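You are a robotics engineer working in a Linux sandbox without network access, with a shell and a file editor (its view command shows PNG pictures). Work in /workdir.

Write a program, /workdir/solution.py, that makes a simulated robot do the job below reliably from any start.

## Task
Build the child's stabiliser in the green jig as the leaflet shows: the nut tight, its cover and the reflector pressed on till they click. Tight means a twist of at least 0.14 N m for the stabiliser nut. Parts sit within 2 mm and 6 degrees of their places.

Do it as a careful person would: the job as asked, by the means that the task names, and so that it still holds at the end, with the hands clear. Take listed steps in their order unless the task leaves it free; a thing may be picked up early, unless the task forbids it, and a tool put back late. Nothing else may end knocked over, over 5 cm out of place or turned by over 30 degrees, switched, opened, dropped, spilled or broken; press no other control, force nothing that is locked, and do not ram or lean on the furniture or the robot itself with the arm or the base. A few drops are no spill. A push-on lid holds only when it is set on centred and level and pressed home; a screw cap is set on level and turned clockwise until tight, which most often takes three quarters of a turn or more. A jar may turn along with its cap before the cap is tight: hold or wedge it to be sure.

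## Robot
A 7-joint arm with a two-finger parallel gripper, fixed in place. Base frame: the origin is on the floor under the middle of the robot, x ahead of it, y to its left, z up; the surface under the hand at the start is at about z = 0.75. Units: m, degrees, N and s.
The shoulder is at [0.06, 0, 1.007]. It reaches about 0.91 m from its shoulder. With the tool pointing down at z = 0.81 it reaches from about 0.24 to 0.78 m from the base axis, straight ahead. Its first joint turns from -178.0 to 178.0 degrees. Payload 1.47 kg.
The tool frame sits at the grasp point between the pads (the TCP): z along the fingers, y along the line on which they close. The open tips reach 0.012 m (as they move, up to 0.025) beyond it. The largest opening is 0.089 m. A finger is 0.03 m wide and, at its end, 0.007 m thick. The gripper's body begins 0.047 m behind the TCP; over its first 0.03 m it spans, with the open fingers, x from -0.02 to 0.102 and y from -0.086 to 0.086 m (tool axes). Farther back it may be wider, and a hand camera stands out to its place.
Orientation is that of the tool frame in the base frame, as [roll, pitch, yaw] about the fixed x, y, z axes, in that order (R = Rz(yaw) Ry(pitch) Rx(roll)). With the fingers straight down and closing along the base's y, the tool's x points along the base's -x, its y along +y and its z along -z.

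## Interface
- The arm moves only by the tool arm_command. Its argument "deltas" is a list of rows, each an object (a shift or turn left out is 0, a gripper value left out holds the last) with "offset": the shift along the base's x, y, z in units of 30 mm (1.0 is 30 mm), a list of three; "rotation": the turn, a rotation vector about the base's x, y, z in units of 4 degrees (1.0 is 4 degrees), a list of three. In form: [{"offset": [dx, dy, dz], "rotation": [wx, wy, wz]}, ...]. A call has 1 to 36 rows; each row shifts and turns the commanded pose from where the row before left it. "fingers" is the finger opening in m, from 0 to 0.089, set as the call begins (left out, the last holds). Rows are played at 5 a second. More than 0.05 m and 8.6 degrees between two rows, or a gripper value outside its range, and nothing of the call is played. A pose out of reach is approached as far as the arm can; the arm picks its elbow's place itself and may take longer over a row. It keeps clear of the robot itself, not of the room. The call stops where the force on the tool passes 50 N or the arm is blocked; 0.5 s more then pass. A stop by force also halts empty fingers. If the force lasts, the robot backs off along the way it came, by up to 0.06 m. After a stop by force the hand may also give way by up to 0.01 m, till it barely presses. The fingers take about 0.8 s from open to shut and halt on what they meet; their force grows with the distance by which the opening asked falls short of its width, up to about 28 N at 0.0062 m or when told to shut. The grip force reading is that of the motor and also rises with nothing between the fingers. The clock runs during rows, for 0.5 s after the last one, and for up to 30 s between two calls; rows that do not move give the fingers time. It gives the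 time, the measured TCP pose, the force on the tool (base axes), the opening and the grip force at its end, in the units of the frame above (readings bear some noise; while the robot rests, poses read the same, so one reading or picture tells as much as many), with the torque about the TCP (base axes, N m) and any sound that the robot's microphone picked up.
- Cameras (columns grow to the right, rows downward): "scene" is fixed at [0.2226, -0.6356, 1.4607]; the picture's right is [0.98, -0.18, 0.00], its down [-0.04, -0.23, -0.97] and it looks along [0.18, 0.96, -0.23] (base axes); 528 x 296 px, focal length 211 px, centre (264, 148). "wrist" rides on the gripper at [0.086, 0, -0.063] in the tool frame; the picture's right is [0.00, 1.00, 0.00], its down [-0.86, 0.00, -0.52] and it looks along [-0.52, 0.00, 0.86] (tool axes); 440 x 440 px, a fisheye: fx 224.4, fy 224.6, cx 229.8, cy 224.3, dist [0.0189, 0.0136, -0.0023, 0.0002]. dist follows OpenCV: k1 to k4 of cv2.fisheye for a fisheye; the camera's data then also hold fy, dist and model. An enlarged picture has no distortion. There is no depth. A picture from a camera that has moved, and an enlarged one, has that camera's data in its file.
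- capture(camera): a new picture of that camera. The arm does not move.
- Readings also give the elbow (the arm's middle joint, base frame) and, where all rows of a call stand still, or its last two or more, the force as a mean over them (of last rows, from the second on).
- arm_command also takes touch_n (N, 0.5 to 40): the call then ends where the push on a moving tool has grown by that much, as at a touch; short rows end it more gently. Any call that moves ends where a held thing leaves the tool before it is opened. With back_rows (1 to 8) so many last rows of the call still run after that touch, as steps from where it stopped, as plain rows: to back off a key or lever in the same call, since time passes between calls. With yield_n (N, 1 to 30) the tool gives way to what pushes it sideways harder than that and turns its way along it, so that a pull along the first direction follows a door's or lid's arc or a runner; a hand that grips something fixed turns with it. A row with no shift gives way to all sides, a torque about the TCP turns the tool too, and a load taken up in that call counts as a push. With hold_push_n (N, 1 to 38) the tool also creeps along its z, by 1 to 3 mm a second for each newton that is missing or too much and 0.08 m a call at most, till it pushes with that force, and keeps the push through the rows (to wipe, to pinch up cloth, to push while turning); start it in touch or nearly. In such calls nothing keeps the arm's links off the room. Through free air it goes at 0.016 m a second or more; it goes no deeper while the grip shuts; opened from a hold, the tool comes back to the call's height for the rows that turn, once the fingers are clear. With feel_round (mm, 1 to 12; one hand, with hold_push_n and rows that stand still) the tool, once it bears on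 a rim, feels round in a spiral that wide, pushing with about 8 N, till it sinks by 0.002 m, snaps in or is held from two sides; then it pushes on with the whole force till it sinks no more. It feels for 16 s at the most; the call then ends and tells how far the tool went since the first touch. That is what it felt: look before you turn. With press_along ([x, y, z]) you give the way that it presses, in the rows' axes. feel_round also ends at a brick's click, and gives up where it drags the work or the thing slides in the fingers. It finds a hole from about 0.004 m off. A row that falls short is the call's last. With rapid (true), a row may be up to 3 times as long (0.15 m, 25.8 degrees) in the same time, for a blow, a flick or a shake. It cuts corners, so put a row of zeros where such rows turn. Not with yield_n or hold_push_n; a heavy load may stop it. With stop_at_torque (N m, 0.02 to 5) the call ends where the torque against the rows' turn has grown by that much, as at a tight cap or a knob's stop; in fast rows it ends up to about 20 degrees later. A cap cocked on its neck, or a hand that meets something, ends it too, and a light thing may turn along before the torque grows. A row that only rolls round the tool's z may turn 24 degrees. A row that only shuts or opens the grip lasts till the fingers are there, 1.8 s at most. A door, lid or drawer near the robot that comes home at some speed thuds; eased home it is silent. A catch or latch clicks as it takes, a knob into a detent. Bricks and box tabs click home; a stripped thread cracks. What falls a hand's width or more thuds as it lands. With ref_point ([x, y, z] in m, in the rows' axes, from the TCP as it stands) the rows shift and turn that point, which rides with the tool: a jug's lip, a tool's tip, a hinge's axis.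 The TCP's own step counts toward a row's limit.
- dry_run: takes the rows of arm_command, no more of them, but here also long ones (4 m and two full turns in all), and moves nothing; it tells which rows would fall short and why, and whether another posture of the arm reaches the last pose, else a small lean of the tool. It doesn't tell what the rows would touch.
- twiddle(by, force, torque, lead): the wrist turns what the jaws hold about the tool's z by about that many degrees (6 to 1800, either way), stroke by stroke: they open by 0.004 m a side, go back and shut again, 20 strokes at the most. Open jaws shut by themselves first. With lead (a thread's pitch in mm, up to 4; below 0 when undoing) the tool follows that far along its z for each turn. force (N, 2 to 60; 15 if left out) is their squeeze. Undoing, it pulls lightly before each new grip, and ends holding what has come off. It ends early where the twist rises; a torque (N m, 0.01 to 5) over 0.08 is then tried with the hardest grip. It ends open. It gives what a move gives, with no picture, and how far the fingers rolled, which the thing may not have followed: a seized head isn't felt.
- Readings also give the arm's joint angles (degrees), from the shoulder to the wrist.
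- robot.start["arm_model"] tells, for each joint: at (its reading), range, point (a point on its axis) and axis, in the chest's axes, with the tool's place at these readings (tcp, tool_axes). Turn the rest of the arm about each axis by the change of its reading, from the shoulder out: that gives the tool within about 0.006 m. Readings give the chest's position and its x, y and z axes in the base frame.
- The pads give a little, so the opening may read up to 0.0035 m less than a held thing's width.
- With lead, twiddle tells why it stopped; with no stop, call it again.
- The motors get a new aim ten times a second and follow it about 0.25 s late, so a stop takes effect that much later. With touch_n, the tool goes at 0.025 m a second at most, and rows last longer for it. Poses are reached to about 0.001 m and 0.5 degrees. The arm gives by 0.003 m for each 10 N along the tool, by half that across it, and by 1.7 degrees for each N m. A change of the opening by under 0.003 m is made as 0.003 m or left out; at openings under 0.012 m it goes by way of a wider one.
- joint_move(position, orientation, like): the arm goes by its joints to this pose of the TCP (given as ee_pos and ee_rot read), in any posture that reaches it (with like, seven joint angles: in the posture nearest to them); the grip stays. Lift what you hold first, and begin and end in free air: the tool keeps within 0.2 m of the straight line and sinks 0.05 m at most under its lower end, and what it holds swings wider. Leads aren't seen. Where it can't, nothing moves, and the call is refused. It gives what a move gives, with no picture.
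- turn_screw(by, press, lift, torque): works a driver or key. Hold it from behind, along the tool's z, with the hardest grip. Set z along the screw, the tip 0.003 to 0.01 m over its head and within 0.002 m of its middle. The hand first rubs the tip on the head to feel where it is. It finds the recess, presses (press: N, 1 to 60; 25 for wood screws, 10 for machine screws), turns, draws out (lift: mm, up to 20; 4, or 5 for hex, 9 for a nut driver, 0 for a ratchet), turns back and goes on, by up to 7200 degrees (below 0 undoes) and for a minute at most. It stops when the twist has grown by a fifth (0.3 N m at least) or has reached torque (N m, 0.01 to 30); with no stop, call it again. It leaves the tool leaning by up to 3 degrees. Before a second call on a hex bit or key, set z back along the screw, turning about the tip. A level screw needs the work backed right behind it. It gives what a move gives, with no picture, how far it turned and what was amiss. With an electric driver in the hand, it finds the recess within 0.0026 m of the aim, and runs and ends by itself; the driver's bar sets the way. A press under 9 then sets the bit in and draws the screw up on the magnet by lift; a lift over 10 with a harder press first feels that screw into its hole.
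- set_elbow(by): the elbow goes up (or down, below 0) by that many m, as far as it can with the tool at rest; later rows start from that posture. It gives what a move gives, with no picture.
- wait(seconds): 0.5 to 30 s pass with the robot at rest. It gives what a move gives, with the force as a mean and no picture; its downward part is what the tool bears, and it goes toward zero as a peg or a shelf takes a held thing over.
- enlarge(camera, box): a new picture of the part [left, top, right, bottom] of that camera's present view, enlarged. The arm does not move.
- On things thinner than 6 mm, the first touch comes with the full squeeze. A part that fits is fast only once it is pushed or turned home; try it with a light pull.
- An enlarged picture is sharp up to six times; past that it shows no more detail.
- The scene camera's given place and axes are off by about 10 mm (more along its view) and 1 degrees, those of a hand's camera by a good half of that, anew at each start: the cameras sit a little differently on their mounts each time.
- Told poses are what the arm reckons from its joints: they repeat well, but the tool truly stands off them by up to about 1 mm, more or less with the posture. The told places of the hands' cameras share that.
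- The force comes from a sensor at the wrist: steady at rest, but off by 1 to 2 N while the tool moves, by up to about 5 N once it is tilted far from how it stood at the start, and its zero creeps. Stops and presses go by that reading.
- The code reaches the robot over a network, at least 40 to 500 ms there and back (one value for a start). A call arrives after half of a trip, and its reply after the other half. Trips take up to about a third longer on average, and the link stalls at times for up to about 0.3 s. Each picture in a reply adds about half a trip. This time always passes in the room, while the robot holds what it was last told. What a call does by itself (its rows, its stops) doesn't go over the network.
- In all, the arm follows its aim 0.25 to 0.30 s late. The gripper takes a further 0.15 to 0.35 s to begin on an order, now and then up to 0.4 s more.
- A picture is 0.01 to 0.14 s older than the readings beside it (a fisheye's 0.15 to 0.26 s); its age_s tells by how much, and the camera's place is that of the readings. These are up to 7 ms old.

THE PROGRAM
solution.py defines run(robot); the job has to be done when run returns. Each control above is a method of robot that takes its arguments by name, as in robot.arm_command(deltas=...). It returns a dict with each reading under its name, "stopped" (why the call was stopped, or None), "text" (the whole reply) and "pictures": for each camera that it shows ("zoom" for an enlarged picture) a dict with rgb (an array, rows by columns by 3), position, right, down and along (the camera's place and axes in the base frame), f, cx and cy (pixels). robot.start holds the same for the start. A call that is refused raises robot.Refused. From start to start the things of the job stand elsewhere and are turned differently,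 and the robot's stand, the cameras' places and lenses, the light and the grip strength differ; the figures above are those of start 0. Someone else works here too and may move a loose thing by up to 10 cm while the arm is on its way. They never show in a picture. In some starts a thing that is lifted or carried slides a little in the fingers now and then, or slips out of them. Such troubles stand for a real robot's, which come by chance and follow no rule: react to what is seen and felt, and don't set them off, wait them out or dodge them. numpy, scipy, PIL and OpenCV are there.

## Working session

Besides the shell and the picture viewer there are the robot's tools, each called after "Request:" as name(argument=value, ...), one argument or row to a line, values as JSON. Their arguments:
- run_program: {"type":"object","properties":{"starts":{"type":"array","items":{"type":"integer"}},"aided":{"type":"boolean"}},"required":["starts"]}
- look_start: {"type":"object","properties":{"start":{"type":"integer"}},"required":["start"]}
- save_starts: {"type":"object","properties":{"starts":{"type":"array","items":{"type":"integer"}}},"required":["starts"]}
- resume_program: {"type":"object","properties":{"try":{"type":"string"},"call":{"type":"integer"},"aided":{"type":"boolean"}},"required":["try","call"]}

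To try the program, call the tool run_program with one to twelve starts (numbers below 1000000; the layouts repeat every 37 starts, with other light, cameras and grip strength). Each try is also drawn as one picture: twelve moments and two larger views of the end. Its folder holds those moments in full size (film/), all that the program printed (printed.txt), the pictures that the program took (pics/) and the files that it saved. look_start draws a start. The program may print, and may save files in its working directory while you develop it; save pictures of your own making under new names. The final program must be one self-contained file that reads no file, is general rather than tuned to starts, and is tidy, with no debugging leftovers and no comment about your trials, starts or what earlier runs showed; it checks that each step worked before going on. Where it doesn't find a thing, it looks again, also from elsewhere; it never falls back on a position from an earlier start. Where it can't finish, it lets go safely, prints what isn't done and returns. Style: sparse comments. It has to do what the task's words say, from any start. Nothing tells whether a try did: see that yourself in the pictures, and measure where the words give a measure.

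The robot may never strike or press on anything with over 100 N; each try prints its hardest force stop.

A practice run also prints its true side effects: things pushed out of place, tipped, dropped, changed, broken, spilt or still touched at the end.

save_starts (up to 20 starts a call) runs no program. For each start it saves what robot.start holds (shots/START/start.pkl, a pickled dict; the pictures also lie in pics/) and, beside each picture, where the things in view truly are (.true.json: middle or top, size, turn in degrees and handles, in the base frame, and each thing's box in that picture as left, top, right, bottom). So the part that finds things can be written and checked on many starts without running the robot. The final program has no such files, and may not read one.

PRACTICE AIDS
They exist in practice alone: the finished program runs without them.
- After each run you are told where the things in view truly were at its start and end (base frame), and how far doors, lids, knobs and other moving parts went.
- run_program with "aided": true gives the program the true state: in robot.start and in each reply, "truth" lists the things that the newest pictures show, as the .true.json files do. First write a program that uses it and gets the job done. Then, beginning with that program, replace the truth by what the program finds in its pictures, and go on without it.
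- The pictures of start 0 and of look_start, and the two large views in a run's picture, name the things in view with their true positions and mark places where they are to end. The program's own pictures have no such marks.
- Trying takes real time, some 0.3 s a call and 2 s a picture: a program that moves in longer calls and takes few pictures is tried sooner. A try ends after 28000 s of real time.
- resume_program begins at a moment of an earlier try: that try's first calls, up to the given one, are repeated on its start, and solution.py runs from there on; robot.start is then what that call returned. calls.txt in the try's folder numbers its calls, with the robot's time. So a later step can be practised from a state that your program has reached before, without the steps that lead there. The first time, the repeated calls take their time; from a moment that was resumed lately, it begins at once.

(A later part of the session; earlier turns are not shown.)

Request:
run_program(
  starts=[1,2,3,4,6,7,8,9,12,13,16,18],
  aided=true,
)

```text
start 1: the program ran to its end; ended at 71 s after 52 calls; force stops 0; side effects: none; picture: runs/010_start1/film.png
truly, at the start (base frame, m): stabiliser axle bolt middle [0.245, 0.682, 0.782], turned -150.0 degrees; brass wheel bush middle [0.49, 0.337, 0.767], turned -85.0 degrees; pink stabiliser wheel middle [0.338, 0.782, 0.766], turned -37.0 degrees; white stabiliser leg middle [0.701, 0.295, 0.79], turned -50.0 degrees; black nut cover middle [0.249, 0.602, 0.759], turned 150.0 degrees
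truly, at the end (base frame, m): stabiliser axle bolt middle [0.245, 0.682, 0.782], turned -150.0 degrees; stabiliser washer middle [0.619, 0.255, 0.771], turned -37.0 degrees; pink stabiliser wheel middle [0.338, 0.782, 0.766], turned -37.0 degrees; stabiliser washer middle [0.655, 0.228, 0.771], turned -37.0 degrees; white stabiliser leg middle [0.701, 0.295, 0.79], turned -50.0 degrees; black nut cover middle [0.249, 0.602, 0.759], turned 150.0 degrees; round orange reflector middle [0.624, 0.386, 0.757], turned -45.0 degrees; hand brush middle [0.884, 0.248, 0.789], turned 50.0 degrees; reflector rest middle [0.778, 0.325, 0.756], turned -45.0 degrees; leg rest middle [0.697, 0.299, 0.778], turned -50.0 degrees; washer peg board middle [0.655, 0.228, 0.762], turned -37.0 degrees; stabiliser leaflet middle [0.627, 0.57, 0.883], turned -45.0 degrees; dried mud crumb middle [1.097, 0.357, 0.753], turned 113.0 degrees; dried mud crumb middle [1.108, 0.316, 0.753], turned -11.0 degrees; dried mud crumb middle [1.123, 0.371, 0.753], turned 66.0 degrees; dried mud crumb middle [1.149, 0.35, 0.753], turned 130.0 degrees
jig [459.71 488.21 749.87] -44.83 was [ -1.6    6.04 -10.45] err [ 4.67  3.64 -9.89] [-0.08  0.21 -0.51] agree [0.29 0.64 0.25 0.08 0.27 1.05 0.5  0.12]
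leaf [56.08 81.96  0.  ] -0.1 [(array([  4.7 ,  94.  , 133.13]), -45.0)] cpu 7.3 t 69.7

start 2: the program ran to its end; ended at 58 s after 52 calls; force stops 0; side effects: none; picture: runs/010_start2/film.png
truly, at the start (base frame, m): stabiliser axle bolt middle [0.325, 0.552, 0.782], turned -26.0 degrees; stabiliser washer middle [0.579, 0.141, 0.771], turned -53.0 degrees; brass wheel bush middle [0.378, 0.607, 0.767], turned 52.0 degrees; pink stabiliser wheel middle [0.244, 0.706, 0.766], turned 43.0 degrees; stabiliser washer middle [0.606, 0.105, 0.771], turned -53.0 degrees; white stabiliser leg middle [0.677, 0.168, 0.79], turned -55.0 degrees; stabiliser washer middle [0.634, 0.069, 0.771], turned -53.0 degrees; stabiliser nut middle [0.318, 0.487, 0.754], turned 50.0 degrees; black nut cover middle [0.421, 0.274, 0.759], turned 119.0 degrees; washer peg board middle [0.606, 0.105, 0.762], turned -53.0 degrees
truly, at the end (base frame, m): stabiliser axle bolt middle [0.325, 0.552, 0.782], turned -26.0 degrees; stabiliser washer middle [0.579, 0.141, 0.771], turned -53.0 degrees; stabiliser washer middle [0.606, 0.105, 0.771], turned -53.0 degrees; white stabiliser leg middle [0.677, 0.168, 0.79], turned -55.0 degrees; stabiliser washer middle [0.634, 0.069, 0.771], turned -53.0 degrees; stabiliser nut middle [0.318, 0.487, 0.754], turned 50.0 degrees; black nut cover middle [0.421, 0.274, 0.759], turned 119.0 degrees; round orange reflector middle [0.56, 0.296, 0.758], turned -85.0 degrees; leg rest middle [0.674, 0.172, 0.778], turned -55.0 degrees; reflector rest middle [0.743, 0.219, 0.756], turned -45.0 degrees; hand brush middle [0.849, 0.141, 0.789], turned 50.0 degrees; washer peg board middle [0.606, 0.105, 0.762], turned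 -53.0 degrees; stabiliser leaflet middle [0.592, 0.464, 0.883], turned -45.0 degrees; dried mud crumb middle [1.046, 0.231, 0.753], turned 100.0 degrees; dried mud crumb middle [1.061, 0.251, 0.753], turned 113.0 degrees; dried mud crumb middle [1.073, 0.21, 0.753], turned -11.0 degrees
jig [423.85 381.79 749.42] -45.07 was [11.47 -2.83  6.69] err [-6.02  2.5   7.29] [-0.51 -0.5  -0.07] agree [0.4  0.07 0.32 0.18 0.29 0.93 0.61 0.18]
leaf [55.45 82.43  0.  ] -0.0 [(array([  5.04,  94.68, 133.58]), -45.0)] cpu 7.5 t 57.8

start 3: the program crashed; ended at 9 s after 8 calls; force stops 0; side effects: none; picture: runs/010_start3/film.png
truly, at the start (base frame, m): stabiliser axle bolt middle [0.051, 0.67, 0.782], turned -110.0 degrees; brass wheel bush middle [0.333, 0.47, 0.767], turned -19.0 degrees; pink stabiliser wheel middle [0.181, 0.765, 0.766], turned 166.0 degrees; white stabiliser leg middle [0.544, 0.252, 0.79], turned -45.0 degrees; stabiliser nut middle [0.242, 0.517, 0.754], turned -164.0 degrees; black nut cover middle [0.162, 0.525, 0.759], turned -88.0 degrees
truly, at the end (base frame, m): stabiliser axle bolt middle [0.051, 0.67, 0.782], turned -110.0 degrees; stabiliser washer middle [0.442, 0.255, 0.771], turned -62.0 degrees; brass wheel bush middle [0.333, 0.47, 0.767], turned -19.0 degrees; pink stabiliser wheel middle [0.181, 0.765, 0.766], turned 166.0 degrees; stabiliser washer middle [0.463, 0.215, 0.771], turned -62.0 degrees; white stabiliser leg middle [0.544, 0.252, 0.79], turned -45.0 degrees; stabiliser washer middle [0.484, 0.175, 0.771], turned -62.0 degrees; stabiliser nut middle [0.242, 0.517, 0.754], turned -164.0 degrees; black nut cover middle [0.162, 0.525, 0.759], turned -88.0 degrees; stabiliser leaflet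 middle [0.45, 0.535, 0.883], turned -45.0 degrees; washer peg board middle [0.463, 0.215, 0.762], turned -62.0 degrees; leg rest middle [0.54, 0.256, 0.778], turned -45.0 degrees
Traceback (most recent call last):
  File "solution.py", line 706, in run
    s.find_jig(); j0=s.jig
    ~~~~~~~~~~^^
  File "solution.py", line 641, in find_jig
    self.find_leaflet(wide)
    ~~~~~~~~~~~~~~~~~^^^^^^
  File "solution.py", line 658, in find_leaflet
    raise Trouble("the leaflet was not found")
<run_path>.Trouble: the leaflet was not found

start 4: the program ran to its end; ended at 65 s after 52 calls; force stops 0; side effects: none; picture: runs/010_start4/film.png
truly, at the start (base frame, m): stabiliser axle bolt middle [0.217, 0.735, 0.782], turned -33.0 degrees; stabiliser washer middle [0.596, 0.212, 0.771], turned -43.0 degrees; brass wheel bush middle [0.332, 0.538, 0.767], turned -13.0 degrees; pink stabiliser wheel middle [0.281, 0.638, 0.766], turned -132.0 degrees; stabiliser washer middle [0.629, 0.181, 0.771], turned -43.0 degrees; white stabiliser leg middle [0.646, 0.278, 0.79], turned -42.0 degrees; stabiliser washer middle [0.661, 0.15, 0.771], turned -43.0 degrees; stabiliser nut middle [0.334, 0.462, 0.754], turned -31.0 degrees; black nut cover middle [0.426, 0.343, 0.759], turned 152.0 degrees; washer peg board middle [0.629, 0.181, 0.762], turned -43.0 degrees
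truly, at the end (base frame, m): stabiliser axle bolt middle [0.217, 0.735, 0.782], turned -33.0 degrees; stabiliser washer middle [0.596, 0.212, 0.771], turned -43.0 degrees; brass wheel bush middle [0.332, 0.538, 0.767], turned -13.0 degrees; pink stabiliser wheel middle [0.281, 0.638, 0.766], turned -132.0 degrees; stabiliser washer middle [0.629, 0.181, 0.771], turned -43.0 degrees; white stabiliser leg middle [0.646, 0.278, 0.79], turned -42.0 degrees; stabiliser washer middle [0.661, 0.15, 0.771], turned -43.0 degrees; stabiliser nut middle [0.334, 0.462, 0.754], turned -31.0 degrees; black nut cover middle [0.426, 0.343, 0.759], turned 152.0 degrees; round orange reflector middle [0.789, 0.343, 0.757], turned -149.0 degrees; leg rest middle [0.642, 0.282, 0.778], turned -42.0 degrees; reflector rest middle [0.743, 0.29, 0.756], turned -45.0 degrees; hand brush middle [0.849, 0.212, 0.789], turned 50.0 degrees; washer peg board middle [0.629, 0.181, 0.762], turned -43.0 degrees; stabiliser leaflet middle [0.592, 0.535, 0.883], turned -45.0 degrees; dried mud crumb middle [1.046, 0.302, 0.753], turned 100.0 degrees
jig [424.71 452.93 749.39] -45.04 was [-4.14  2.33  2.84] err [ 1.74 -2.83  3.17] [-0.16  0.37  0.05] agree [0.84 1.18 0.26 0.15 0.36 0.94 0.31 0.62]
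leaf [56.73 81.86  0.  ] -0.1 [(array([  3.18,  94.52, 133.61]), -45.0)] cpu 6.3 t 63.8

start 6: the program crashed; ended at 10 s after 8 calls; force stops 0; side effects: none; picture: runs/010_start6/film.png
truly, at the start (base frame, m): stabiliser axle bolt middle [0.606, -0.261, 0.782], turned 149.0 degrees; stabiliser washer middle [0.198, -0.604, 0.771], turned -132.0 degrees; brass wheel bush middle [0.479, -0.402, 0.767], turned -105.0 degrees; pink stabiliser wheel middle [0.7, -0.353, 0.766], turned -78.0 degrees; stabiliser washer middle [0.168, -0.638, 0.771], turned -132.0 degrees; white stabiliser leg middle [0.213, -0.714, 0.79], turned -137.0 degrees; stabiliser washer middle [0.138, -0.671, 0.771], turned -132.0 degrees; stabiliser nut middle [0.293, -0.507, 0.754], turned -4.0 degrees; black nut cover middle [0.373, -0.565, 0.759], turned 36.0 degrees; round orange reflector middle [0.237, -0.547, 0.757], turned -101.0 degrees
truly, at the end (base frame, m): stabiliser axle bolt middle [0.606, -0.261, 0.782], turned 149.0 degrees; stabiliser washer middle [0.198, -0.604, 0.771], turned -132.0 degrees; brass wheel bush middle [0.479, -0.402, 0.767], turned -105.0 degrees; pink stabiliser wheel middle [0.7, -0.353, 0.766], turned -78.0 degrees; stabiliser washer middle [0.168, -0.638, 0.771], turned -132.0 degrees; white stabiliser leg middle [0.213, -0.714, 0.79], turned -137.0 degrees; stabiliser washer middle [0.138, -0.671, 0.771], turned -132.0 degrees; stabiliser nut middle [0.293, -0.507, 0.754], turned -4.0 degrees; black nut cover middle [0.373, -0.565, 0.759], turned 36.0 degrees; round orange reflector middle [0.237, -0.547, 0.757], turned -101.0 degrees; stabiliser leaflet middle [0.5, -0.627, 0.883], turned -135.0 degrees; washer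 peg board middle [0.168, -0.638, 0.762], turned -132.0 degrees
Traceback (most recent call last):
  File "solution.py", line 706, in run
    s.find_jig(); j0=s.jig
    ~~~~~~~~~~^^
  File "solution.py", line 641, in find_jig
    self.find_leaflet(wide)
    ~~~~~~~~~~~~~~~~~^^^^^^
  File "solution.py", line 658, in find_leaflet
    raise Trouble("the leaflet was not found")
<run_path>.Trouble: the leaflet was not found

start 7: the program ran to its end; ended at 64 s after 52 calls; force stops 0; side effects: none; picture: runs/010_start7/film.png
truly, at the start (base frame, m): stabiliser axle bolt middle [0.473, 0.285, 0.782], turned -65.0 degrees; stabiliser washer middle [0.576, 0.21, 0.771], turned -37.0 degrees; brass wheel bush middle [0.431, 0.325, 0.767], turned -60.0 degrees; pink stabiliser wheel middle [0.225, 0.644, 0.766], turned -155.0 degrees; stabiliser washer middle [0.612, 0.183, 0.771], turned -37.0 degrees; white stabiliser leg middle [0.707, 0.205, 0.79], turned -49.0 degrees; stabiliser washer middle [0.648, 0.156, 0.771], turned -37.0 degrees; stabiliser nut middle [0.343, 0.517, 0.754], turned 164.0 degrees; black nut cover middle [0.395, 0.533, 0.759], turned 15.0 degrees; round orange reflector middle [0.52, 0.342, 0.765], turned 111.0 degrees; washer peg board middle [0.612, 0.183, 0.762], turned -37.0 degrees
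truly, at the end (base frame, m): stabiliser axle bolt middle [0.473, 0.285, 0.782], turned -65.0 degrees; stabiliser washer middle [0.576, 0.21, 0.771], turned -37.0 degrees; pink stabiliser wheel middle [0.225, 0.644, 0.766], turned -155.0 degrees; stabiliser washer middle [0.612, 0.183, 0.771], turned -37.0 degrees; white stabiliser leg middle [0.707, 0.205, 0.79], turned -49.0 degrees; stabiliser washer middle [0.648, 0.156, 0.771], turned -37.0 degrees; stabiliser nut middle [0.343, 0.517, 0.754], turned 164.0 degrees; black nut cover middle [0.395, 0.533, 0.759], turned 15.0 degrees; hand brush middle [0.884, 0.177, 0.789], turned 50.0 degrees; leg rest middle [0.703, 0.209, 0.778], turned -49.0 degrees; reflector rest middle [0.778, 0.254, 0.756], turned -45.0 degrees; washer peg board middle [0.612, 0.183, 0.762], turned -37.0 degrees; stabiliser leaflet middle [0.634, 0.486, 0.883], turned -44.0 degrees; dried mud crumb middle [1.081, 0.267, 0.753], turned 100.0 degrees; dried mud crumb middle [1.097, 0.286, 0.753], turned 113.0 degrees; dried mud crumb middle [1.108, 0.245, 0.753], turned -11.0 degrees
jig [460.13 416.32 748.95] -45.06 was [ 2.72 -1.54  8.63] err [-4.7   2.8  15.44] [0.59 0.11 0.27] agree [0.21 0.14 0.35 0.1  0.57 0.96 0.59 0.45]
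leaf [72.95 76.86  0.  ] 1.0 [(array([  2.28,  95.4 , 134.05]), -44.0)] cpu 6.1 t 63.1

start 8: the program ran to its end; ended at 59 s after 52 calls; force stops 0; side effects: none; picture: runs/010_start8/film.png
truly, at the start (base frame, m): stabiliser axle bolt middle [0.368, 0.407, 0.782], turned 62.0 degrees; stabiliser washer middle [0.54, 0.261, 0.771], turned -33.0 degrees; brass wheel bush middle [0.279, 0.534, 0.767], turned 43.0 degrees; pink stabiliser wheel middle [0.338, 0.775, 0.766], turned -13.0 degrees; stabiliser washer middle [0.578, 0.237, 0.771], turned -33.0 degrees; white stabiliser leg middle [0.665, 0.265, 0.79], turned -49.0 degrees; stabiliser washer middle [0.616, 0.212, 0.771], turned -33.0 degrees; stabiliser nut middle [0.441, 0.342, 0.754], turned 160.0 degrees; black nut cover middle [0.391, 0.533, 0.759], turned 167.0 degrees; round orange reflector middle [0.706, 0.312, 0.757], turned 74.0 degrees; washer peg board middle [0.578, 0.237, 0.762], turned -33.0 degrees
truly, at the end (base frame, m): stabiliser axle bolt middle [0.368, 0.407, 0.782], turned 62.0 degrees; stabiliser washer middle [0.54, 0.261, 0.771], turned -33.0 degrees; brass wheel bush middle [0.279, 0.534, 0.767], turned 43.0 degrees; pink stabiliser wheel middle [0.338, 0.775, 0.766], turned -13.0 degrees; stabiliser washer middle [0.578, 0.237, 0.771], turned -33.0 degrees; white stabiliser leg middle [0.665, 0.265, 0.79], turned -49.0 degrees; stabiliser washer middle [0.616, 0.212, 0.771], turned -33.0 degrees; stabiliser nut middle [0.441, 0.342, 0.754], turned 160.0 degrees; black nut cover middle [0.391, 0.533, 0.759], turned 167.0 degrees; round orange reflector middle [0.706, 0.312, 0.757], turned 74.0 degrees; leg rest middle [0.661, 0.269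, 0.778], turned -49.0 degrees; reflector rest middle [0.743, 0.29, 0.756], turned -45.0 degrees; hand brush middle [0.849, 0.212, 0.789], turned 50.0 degrees; washer peg board middle [0.578, 0.237, 0.762], turned -33.0 degrees; stabiliser leaflet middle [0.592, 0.535, 0.883], turned -45.0 degrees; dried mud crumb middle [1.046, 0.302, 0.753], turned 100.0 degrees
jig [424.42 452.94 749.52] -44.86 was [ 1.14  4.25 -7.13] err [-0.18  6.06 -6.53] [0.1  0.27 0.28] agree [0.28 0.09 0.17 0.23 0.12 0.31 0.54 0.62]
leaf [56.02 82.58  0.  ] -0.0 [(array([  4.81,  93.8 , 133.48]), -45.0)] cpu 6.8 t 58.2

start 9: the program ran to its end; ended at 52 s after 50 calls; force stops 0; side effects: none; picture: runs/010_start9/film.png
truly, at the start (base frame, m): stabiliser axle bolt middle [0.291, 0.756, 0.782], turned 48.0 degrees; stabiliser washer middle [0.376, 0.258, 0.771], turned -37.0 degrees; brass wheel bush middle [0.205, 0.535, 0.767], turned 127.0 degrees; pink stabiliser wheel middle [0.09, 0.636, 0.766], turned -61.0 degrees; stabiliser washer middle [0.412, 0.231, 0.771], turned -37.0 degrees; white stabiliser leg middle [0.499, 0.267, 0.79], turned -45.0 degrees; stabiliser washer middle [0.448, 0.204, 0.771], turned -37.0 degrees; stabiliser nut middle [0.244, 0.723, 0.754], turned 144.0 degrees; black nut cover middle [0.132, 0.49, 0.759], turned 134.0 degrees; round orange reflector middle [0.613, 0.207, 0.757], turned -177.0 degrees
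truly, at the end (base frame, m): stabiliser axle bolt middle [0.291, 0.756, 0.782], turned 48.0 degrees; stabiliser washer middle [0.376, 0.258, 0.771], turned -37.0 degrees; brass wheel bush middle [0.205, 0.535, 0.767], turned 127.0 degrees; pink stabiliser wheel middle [0.09, 0.636, 0.766], turned -61.0 degrees; stabiliser washer middle [0.412, 0.231, 0.771], turned -37.0 degrees; white stabiliser leg middle [0.499, 0.267, 0.79], turned -45.0 degrees; stabiliser washer middle [0.448, 0.204, 0.771], turned -37.0 degrees; black nut cover middle [0.132, 0.49, 0.759], turned 134.0 degrees; round orange reflector middle [0.613, 0.207, 0.757], turned -177.0 degrees; reflector rest middle [0.601, 0.29, 0.756], turned -45.0 degrees; leg rest middle [0.495, 0.271, 0.778], turned -45.0 degrees; hand brush middle [0.707, 0.212, 0.789], turned 50.0 degrees; washer peg board middle [0.412, 0.231, 0.762], turned -37.0 degrees; stabiliser leaflet middle [0.447, 0.517, 0.883], turned -47.0 degrees; dried mud crumb middle [0.904, 0.302, 0.753], turned 100.0 degrees; dried mud crumb middle [0.92, 0.322, 0.753], turned 113.0 degrees
jig [281.66 452.61 748.96] -44.8 was [ 5.75 -5.03 -0.91] err [-7.12 -0.15 -0.92] [-0.01 -0.09  0.49] agree [0.37 0.45 0.48 0.13 0.36 0.36 0.51]
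leaf [65.2  67.11  0.  ] -1.7 [(array([  3.93,  95.24, 134.04]), -47.0)] cpu 6.0 t 51.8

start 12: the program ran to its end; ended at 58 s after 52 calls; force stops 0; side effects: none; picture: runs/010_start12/film.png
truly, at the start (base frame, m): stabiliser axle bolt middle [0.548, 0.178, 0.782], turned 15.0 degrees; stabiliser washer middle [0.579, 0.13, 0.771], turned -38.0 degrees; brass wheel bush middle [0.41, 0.304, 0.767], turned -177.0 degrees; pink stabiliser wheel middle [0.248, 0.608, 0.766], turned 42.0 degrees; stabiliser washer middle [0.614, 0.102, 0.771], turned -38.0 degrees; white stabiliser leg middle [0.637, 0.197, 0.79], turned -43.0 degrees; stabiliser washer middle [0.649, 0.074, 0.771], turned -38.0 degrees; stabiliser nut middle [0.432, 0.273, 0.754], turned -103.0 degrees; black nut cover middle [0.309, 0.528, 0.759], turned 79.0 degrees; round orange reflector middle [0.466, 0.316, 0.765], turned -93.0 degrees; washer peg board middle [0.614, 0.102, 0.762], turned -38.0 degrees; leg rest middle [0.633, 0.201, 0.778], turned -43.0 degrees
truly, at the end (base frame, m): stabiliser axle bolt middle [0.548, 0.178, 0.782], turned 15.0 degrees; stabiliser washer middle [0.579, 0.13, 0.771], turned -38.0 degrees; brass wheel bush middle [0.41, 0.304, 0.767], turned -177.0 degrees; pink stabiliser wheel middle [0.248, 0.608, 0.766], turned 42.0 degrees; stabiliser washer middle [0.614, 0.102, 0.771], turned -38.0 degrees; white stabiliser leg middle [0.637, 0.197, 0.79], turned -43.0 degrees; stabiliser washer middle [0.649, 0.074, 0.771], turned -38.0 degrees; stabiliser nut middle [0.432, 0.273, 0.754], turned -103.0 degrees; black nut cover middle [0.309, 0.528, 0.759], turned 79.0 degrees; reflector rest middle [0.743, 0.219, 0.756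], turned -45.0 degrees; leg rest middle [0.633, 0.201, 0.778], turned -43.0 degrees; hand brush middle [0.849, 0.141, 0.789], turned 50.0 degrees; washer peg board middle [0.614, 0.102, 0.762], turned -38.0 degrees; stabiliser leaflet middle [0.592, 0.464, 0.883], turned -45.0 degrees; dried mud crumb middle [1.046, 0.231, 0.753], turned 100.0 degrees; dried mud crumb middle [1.061, 0.251, 0.753], turned 113.0 degrees
jig [424.28 381.5  749.28] -45.08 was [ 4.15  5.32 -2.98] err [ 0.91  5.36 -1.7 ] [-0.29  0.07  0.33] agree [0.23 0.26 0.21 0.28 0.18 0.41 0.55 0.47]
leaf [56.79 81.9   0.  ] -0.1 [(array([  3.09,  95.12, 133.72]), -45.0)] cpu 6.0 t 57.8

start 13: the program ran to its end; ended at 67 s after 52 calls; force stops 0; side effects: none; picture: runs/010_start13/film.png
truly, at the start (base frame, m): stabiliser axle bolt middle [0.431, 0.414, 0.782], turned 42.0 degrees; stabiliser washer middle [0.527, 0.315, 0.771], turned -35.0 degrees; brass wheel bush middle [0.354, 0.478, 0.767], turned -90.0 degrees; pink stabiliser wheel middle [0.211, 0.784, 0.766], turned -103.0 degrees; stabiliser washer middle [0.564, 0.289, 0.771], turned -35.0 degrees; white stabiliser leg middle [0.648, 0.341, 0.79], turned -54.0 degrees; stabiliser nut middle [0.395, 0.616, 0.754], turned -59.0 degrees; black nut cover middle [0.366, 0.725, 0.759], turned 17.0 degrees
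truly, at the end (base frame, m): stabiliser washer middle [0.527, 0.315, 0.771], turned -35.0 degrees; brass wheel bush middle [0.354, 0.478, 0.767], turned -90.0 degrees; pink stabiliser wheel middle [0.211, 0.784, 0.766], turned -103.0 degrees; stabiliser washer middle [0.564, 0.289, 0.771], turned -35.0 degrees; white stabiliser leg middle [0.648, 0.341, 0.79], turned -54.0 degrees; stabiliser washer middle [0.601, 0.263, 0.771], turned -35.0 degrees; stabiliser nut middle [0.395, 0.616, 0.754], turned -59.0 degrees; black nut cover middle [0.366, 0.725, 0.759], turned 17.0 degrees; round orange reflector middle [0.821, 0.422, 0.757], turned -29.0 degrees; leg rest middle [0.645, 0.346, 0.778], turned -54.0 degrees; hand brush middle [0.849, 0.283, 0.789], turned 50.0 degrees; reflector rest middle [0.743, 0.36, 0.756], turned -45.0 degrees; washer peg board middle [0.564, 0.289, 0.762], turned -35.0 degrees; stabiliser leaflet middle [0.592, 0.606, 0.883], turned -45.0 degrees; dried mud crumb middle [1.046, 0.373, 0.753], turned 100.0 degrees; dried mud crumb middle [1.061, 0.392, 0.753], turned 113.0 degrees
jig [425.2  523.34 748.95] -44.86 was [-2.35 -2.8  -2.6 ] err [ 0.94 -4.07 -4.76] [-0.15 -0.15  0.04] agree [0.24 0.33 0.07 0.39 0.38 0.83 0.64 0.35]
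leaf [55.99 82.51  0.  ] 0.1 [(array([  4.04,  93.74, 134.05]), -45.0)] cpu 5.9 t 65.8

start 16: the program ran to its end; ended at 65 s after 52 calls; force stops 0; side effects: none; picture: runs/010_start16/film.png
truly, at the start (base frame, m): stabiliser axle bolt middle [0.554, 0.299, 0.782], turned -103.0 degrees; stabiliser washer middle [0.619, 0.256, 0.771], turned -55.0 degrees; brass wheel bush middle [0.492, 0.314, 0.767], turned -13.0 degrees; pink stabiliser wheel middle [0.367, 0.803, 0.766], turned -9.0 degrees; stabiliser washer middle [0.644, 0.219, 0.771], turned -55.0 degrees; white stabiliser leg middle [0.669, 0.306, 0.79], turned -48.0 degrees; stabiliser washer middle [0.67, 0.182, 0.771], turned -55.0 degrees; stabiliser nut middle [0.38, 0.536, 0.754], turned 172.0 degrees; black nut cover middle [0.439, 0.416, 0.759], turned -142.0 degrees
truly, at the end (base frame, m): stabiliser axle bolt middle [0.554, 0.299, 0.782], turned -103.0 degrees; stabiliser washer middle [0.619, 0.256, 0.771], turned -55.0 degrees; brass wheel bush middle [0.492, 0.314, 0.767], turned -13.0 degrees; pink stabiliser wheel middle [0.367, 0.803, 0.766], turned -9.0 degrees; stabiliser washer middle [0.644, 0.219, 0.771], turned -55.0 degrees; white stabiliser leg middle [0.669, 0.306, 0.79], turned -48.0 degrees; stabiliser washer middle [0.67, 0.182, 0.771], turned -55.0 degrees; black nut cover middle [0.439, 0.416, 0.759], turned -142.0 degrees; round orange reflector middle [0.822, 0.398, 0.757], turned 150.0 degrees; hand brush middle [0.884, 0.248, 0.789], turned 50.0 degrees; reflector rest middle [0.778, 0.325, 0.756], turned -45.0 degrees; leg rest middle [0.665, 0.311, 0.778], turned -48.0 degrees; washer peg board middle [0.644, 0.219, 0.762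], turned -55.0 degrees; stabiliser leaflet middle [0.631, 0.56, 0.883], turned -44.0 degrees; dried mud crumb middle [1.097, 0.357, 0.753], turned 113.0 degrees; dried mud crumb middle [1.108, 0.316, 0.753], turned -11.0 degrees
jig [460.36 487.7  749.78] -45.01 was [ 5.97 -1.29  2.76] err [-1.58  2.25  3.51] [ 0.02 -0.35 -0.39] agree [0.15 0.12 0.27 0.18 0.04 0.36 0.61 0.37]
leaf [67.76 77.69  0.  ] 0.7 [(array([  2.83,  94.08, 133.22]), -44.0)] cpu 6.9 t 64.0

start 18: the program ran to its end; ended at 75 s after 52 calls; force stops 0; side effects: none; picture: runs/010_start18/film.png
truly, at the start (base frame, m): stabiliser axle bolt middle [0.433, 0.2, 0.782], turned -127.0 degrees; stabiliser washer middle [0.556, 0.088, 0.771], turned -38.0 degrees; brass wheel bush middle [0.381, 0.387, 0.767], turned 134.0 degrees; pink stabiliser wheel middle [0.344, 0.598, 0.766], turned -97.0 degrees; stabiliser washer middle [0.591, 0.06, 0.771], turned -38.0 degrees; white stabiliser leg middle [0.663, 0.108, 0.79], turned -36.0 degrees; stabiliser washer middle [0.627, 0.032, 0.771], turned -38.0 degrees; stabiliser nut middle [0.335, 0.32, 0.754], turned -152.0 degrees; black nut cover middle [0.531, 0.271, 0.759], turned -62.0 degrees; stabiliser leaflet middle [0.592, 0.394, 0.883], turned -45.0 degrees; washer peg board middle [0.591, 0.06, 0.762], turned -38.0 degrees; leg rest middle [0.658, 0.111, 0.778], turned -36.0 degrees; reflector rest middle [0.742, 0.148, 0.756], turned -45.0 degrees
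truly, at the end (base frame, m): stabiliser axle bolt middle [0.433, 0.2, 0.782], turned -127.0 degrees; stabiliser washer middle [0.556, 0.088, 0.771], turned -38.0 degrees; brass wheel bush middle [0.381, 0.387, 0.767], turned 134.0 degrees; pink stabiliser wheel middle [0.344, 0.598, 0.766], turned -97.0 degrees; stabiliser washer middle [0.591, 0.06, 0.771], turned -38.0 degrees; white stabiliser leg middle [0.663, 0.108, 0.79], turned -36.0 degrees; stabiliser washer middle [0.627, 0.032, 0.771], turned -38.0 degrees; stabiliser nut middle [0.335, 0.32, 0.754], turned -152.0 degrees; black nut cover middle [0.531, 0.271, 0.759], turned -62.0 degrees; round orange reflector middle [0.561, 0.203, 0.758], turned -156.0 degrees; reflector rest middle [0.742, 0.148, 0.756], turned -45.0 degrees; leg rest middle [0.658, 0.111, 0.778], turned -36.0 degrees; hand brush middle [0.849, 0.071, 0.789], turned 50.0 degrees; washer peg board middle [0.591, 0.06, 0.762], turned -38.0 degrees; stabiliser leaflet middle [0.592, 0.394, 0.883], turned -45.0 degrees; dried mud crumb middle [1.046, 0.16, 0.753], turned 100.0 degrees
jig [424.18 311.   749.13] -44.92 was [-3.15 13.38 -0.57] err [13.1   0.27  0.7 ] [-0.57 -0.08  0.09] agree [0.51 0.82 0.31 0.51 0.59 1.03 0.16 0.31]
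leaf [56.06 81.66  0.  ] -0.1 [(array([  4.  ,  95.62, 133.87]), -45.0)] cpu 6.7 t 73.5
```

```bash
cd /workdir && ls && wc -l src/*.py t5.py && cat src/a_core.py
```

```text
ba.py
base.py
j1.py
lay.py
m2.py
m3.py
meas.py
mont.py
pics
runs
shots
solution.py
src
start0
t1.py
t2.py
t3.py
t4.py
t5.py
  272 src/a_core.py
  179 src/b_view.py
   73 src/c_things.py
  177 src/d_site.py
   20 t5.py
  721 total
"""Builds the child's stabiliser in the green jig. Lengths are in mm, angles in degrees."""
from collections import namedtuple
from itertools import product

import cv2
import numpy as np
from scipy.optimize import least_squares
from scipy.spatial.transform import Rotation

UP = np.array([0.0, 0.0, 1.0])
OPEN = 88.0


class Trouble(Exception):
    """A step did not work."""


# ---------------------------------------------------------------- geometry

def vec(*xs):
    return np.array(xs, float)


def norm(v):
    return np.linalg.norm(v, axis=-1)


def wrap(angle, period=360.0):
    return (angle + period / 2) % period - period / 2


def bearing(v):
    return np.degrees(np.arctan2(v[1], v[0]))


def turn(*rotvec):
    return cv2.Rodrigues(np.radians(vec(*rotvec)))[0]


def turn_of(R):
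    return np.degrees(Rotation.from_matrix(R).as_rotvec())


class Frame:
    def __init__(self, p, R=np.eye(3)):
        self.p, self.R = np.array(p, float), R

    def __call__(self, *local):
        return np.asarray(local[0] if len(local) == 1 else local, float) @ self.R.T + self.p

    def __mul__(self, other):
        return Frame(self(other.p), self.R @ other.R)

    def local(self, points):
        return (points - self.p) @ self.R

    def inverse(self):
        return Frame(-self.p @ self.R, self.R.T)

    def moved(self, shift):
        return Frame(self.p + shift, self.R)

    @property
    def yaw(self):
        return bearing(self.R[:, 0])

    @property
    def lean(self):
        return np.degrees(np.arccos(np.clip(self.R[2, 2], -1, 1)))


def upright(p, yaw=0.0):
    return Frame(p, turn(0, 0, yaw))


def tool_frame(p, yaw, tilt=0.0):
    """Fingers down with the camera towards yaw; a tilt swings the camera over the fingertips."""
    return Frame(p, turn(0, 0, yaw) @ turn(0, -tilt, 0) @ np.diag([1.0, -1.0, -1.0]))


def tool_angles(tool):
    yaw = wrap(bearing(tool.R[:, 1]) + 90)
    return yaw, np.degrees(np.arctan2(tool.R[2, 0], -tool.R[2, 2]))


class Box:
    def __init__(self, x, y, z, frame=Frame((0, 0, 0))):
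        self.span, self.frame = np.sort(vec(x, y, z)), frame

    def at(self, frame):
        return Box(*self.span, frame * self.frame)

    def distance(self, points):
        out = np.abs(self.frame.local(points) - self.span.mean(1)) - np.ptp(self.span, axis=1) / 2
        return norm(np.maximum(out, 0)) + np.minimum(out.max(-1), 0)

    def hides(self, eye, points, margin=0.0):
        eye = self.frame.local(eye)
        way = self.frame.local(points) - eye + 1e-9
        a, b = (self.span[:, 0] - margin - eye) / way, (self.span[:, 1] + margin - eye) / way
        return np.maximum(np.minimum(a, b).max(-1), 0) < np.minimum(np.maximum(a, b).min(-1), 1)

    def skin(self, step=6.0):
        axes = [np.linspace(lo, hi, int((hi - lo) / step) + 2) for lo, hi in self.span]
        grid = np.stack(np.meshgrid(*axes), -1).reshape(-1, 3)
        return self.frame(grid[((grid == self.span[:, 0]) | (grid == self.span[:, 1])).any(1)])


def drum(radius, low, high):
    """Points on the wall and top of an upright cylinder."""
    rims = [(radius, z) for z in np.linspace(low, high, int((high - low) / 6) + 2)]
    rims += [(r, high) for r in np.arange(0.1, radius, 6)]
    return np.vstack([ring(r, z, int(r * 1.5) + 6)[:, :3] for r, z in rims])


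# Outlines are rows of a point and its tangent.
def ring(radius, z, n=48, start=0.0, end=360.0, x=0.0):
    a = np.radians(start + (np.arange(n) + 0.5) * (end - start) / n)
    return np.c_[x + radius * np.cos(a), radius * np.sin(a), np.full(n, z), -np.sin(a), np.cos(a), np.zeros(n)]


def line(a, b, n=10):
    a, b = vec(*a), vec(*b)
    return np.c_[a + np.linspace(0.1, 0.9, n)[:, None] * (b - a), np.tile((b - a) / norm(b - a), (n, 1))]


def hexagon(flats, z):
    corners = ring(flats / 3 ** 0.5, z, 6)[:, :3]
    return np.vstack([line(corners[k - 1], corners[k], 8) for k in range(6)])


def facing(outline, eye):
    """Which points of an anticlockwise outline lie on a wall that the eye sees."""
    return (np.cross(outline[:, 3:], UP) * (eye - outline[:, :3])).sum(1) > 0


def near_side(outline, eye):
    return outline[facing(outline, eye)]


def far_side(outline, eye):
    return outline[~facing(outline, eye)]


def flanks(radius, low, high, eye, n=12):
    """The two side lines of an upright cylinder."""
    away = np.hypot(eye[0], eye[1])
    if away < radius + 25:
        return np.zeros((0, 6))
    angles = np.radians(bearing(eye)) + vec(-1, 1) * np.arccos(radius / away)
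    feet = radius * np.c_[np.cos(angles), np.sin(angles)]
    return np.vstack([line((*f, low), (*f, high), n) for f in feet])


# ---------------------------------------------------------------- the arm

def tip_depth(gap):
    """How far the fingertips reach beyond the tool's origin."""
    return np.sqrt(55.0 ** 2 - (gap / 2 - 9.0) ** 2) - 30.0


def hand_boxes(gap):
    tip, inner = tip_depth(gap), gap / 2
    boxes = [Box((-26, 26), (-53, 53), (-95, -47)), Box((-39, 39), (-53, 53), (-160, -95)),
             Box((-62, -30), (-18, 18), (-130, -78)), Box((-48, 48), (-62, 62), (-300, -160))]
    for s in (-1, 1):
        boxes += [Box((-15.5, 15.5), (s * inner, s * (inner + 8)), (tip - 16, tip)),
                  Box((-16, 16), (s * inner, s * (inner + 15)), (tip - 44, tip - 16)),
                  Box((-17, 17), (s * inner, s * (inner + 32)), (-50, tip - 44)),
                  Box((-9, 9), (s * inner, s * (61 + gap * 0.29)), (-85, -38))]
    return boxes


CAMERA_BOXES = [Box((66, 108), (-15, 15), (-88, -46)), Box((30, 90), (-7, 7), (-125, -70))]


class Arm:
    def __init__(self, robot):
        self.robot = robot
        self.read(robot.start)
        model = robot.start["arm_model"]
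        chest = vec(*robot.start["chest position"]) * 1000
        self.zero, self.limits = vec(*model["at"]), np.array(model["range"])
        self.pivots = np.array(model["point"]) * 1000 + chest
        self.axes = np.array(model["axis"]) / norm(np.array(model["axis"]))[:, None]
        self.home = Frame(vec(*model["tcp"]) * 1000 + chest, self.tool.R)
        self.shoulder = self.pivots[0]

    def read(self, reply):
        self.reply = reply
        self.tool = Frame(vec(*reply["ee_pos"]) * 1000, Rotation.from_euler("xyz", reply["ee_rot"], degrees=True).as_matrix())
        self.gap = reply["finger_gap"] * 1000
        self.force = vec(*reply["wrist_force"])
        self.joints = vec(*reply["joint angles"])
        return reply

    def forward(self, joints):
        chain, pivots, axes = Frame((0, 0, 0)), [], []
        for pivot, axis, angle in zip(self.pivots, self.axes, joints - self.zero):
            pivots.append(chain(pivot))
            axes.append(chain.R @ axis)
            R = turn(*axis * angle)
            chain = chain * Frame(pivot - R @ pivot, R)
        return chain * self.home, np.array(pivots), np.array(axes)

    def wrist_roll(self, tool):
        return wrap(bearing(tool.p - self.shoulder) - tool_angles(tool)[0])

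    def wrist_point(self, tool):
        flange = tool(0, 0, -247)
        out = flange - self.shoulder
        out -= tool.R[:, 2] * (out @ tool.R[:, 2])
        return flange - 76 * out / norm(out)

    def reaches(self, tool):
        return 215 < norm(self.wrist_point(tool) - self.shoulder) < 641 and abs(self.wrist_roll(tool)) < 158

    def posture(self, tool):
        """Joint angles for the pose with the elbow up."""
        joints = vec(bearing(tool.p - self.shoulder), 20, 0, 90, 0, 70, self.wrist_roll(tool))
        for _ in range(40):
            now, pivots, axes = self.forward(joints)
            miss = np.r_[tool.p - now.p, 300 * np.radians(turn_of(tool.R @ now.R.T))]
            J = np.r_[np.cross(axes, now.p - pivots).T, 300 * axes.T]
            step = np.degrees(J.T @ np.linalg.solve(J @ J.T + 100 * np.eye(6), miss))
            joints = np.clip(joints + step * min(1, 20 / (np.abs(step).max() + 1e-9)), *self.limits.T)
        return joints

    def swing_to(self, tool):
        angles = Rotation.from_matrix(tool.R).as_euler("xyz", degrees=True)
        self.read(self.robot.joint_move(position=(tool.p / 1000).tolist(), orientation=angles.tolist(),
                                        like=self.posture(tool).tolist()))

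    def between(self, a, b, step, angle=8.0):
        """Poses from a to b that turn the way round the wrist allows."""
        (yaw_a, tilt_a), (yaw_b, tilt_b) = tool_angles(a), tool_angles(b)
        sweep = wrap(bearing(b.p - self.shoulder) - bearing(a.p - self.shoulder)) - self.wrist_roll(b) + self.wrist_roll(a)
        n = int(max(norm(b.p - a.p) / step, np.hypot(sweep, tilt_b - tilt_a) / angle)) + 1
        return [tool_frame(a.p + (b.p - a.p) * k / n, yaw_a + sweep * k / n, tilt_a + (tilt_b - tilt_a) * k / n)
                for k in range(1, n + 1)]

    def play(self, steps, **options):
        """Runs steps of shift and turn; tells whether they all ran."""
        rows = [{"offset": (shift / 30).tolist(), "rotation": (spin / 4).tolist()} for shift, spin in steps]
        for k in range(0, len(rows), 36):
            if self.read(self.robot.arm_command(deltas=rows[k:k + 36], **options))["stopped"]:
                return False
        return True

    def follow(self, poses, **options):
        steps = [(b.p - a.p, turn_of(b.R @ a.R.T)) for a, b in zip([self.tool] + poses, poses)]
        return self.play(steps + still(2), **options)

    def move(self, tool, step=35.0, **options):
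        return self.follow(self.between(self.tool, tool, step), **options)

    def shift(self, by, step=20.0, **options):
        n = int(norm(by) / step) + 1
        return self.play([(by / n, np.zeros(3))] * n + still(2), **options)

    def fingers(self, gap):
        rows = 4 + int(abs(gap - self.gap) / 20)
        self.play(still(rows), fingers=min(gap, OPEN) / 1000)

    def rest(self):
        self.read(self.robot.wait(seconds=0.5))


def still(rows):
    return [(np.zeros(3), np.zeros(3))] * rows
```

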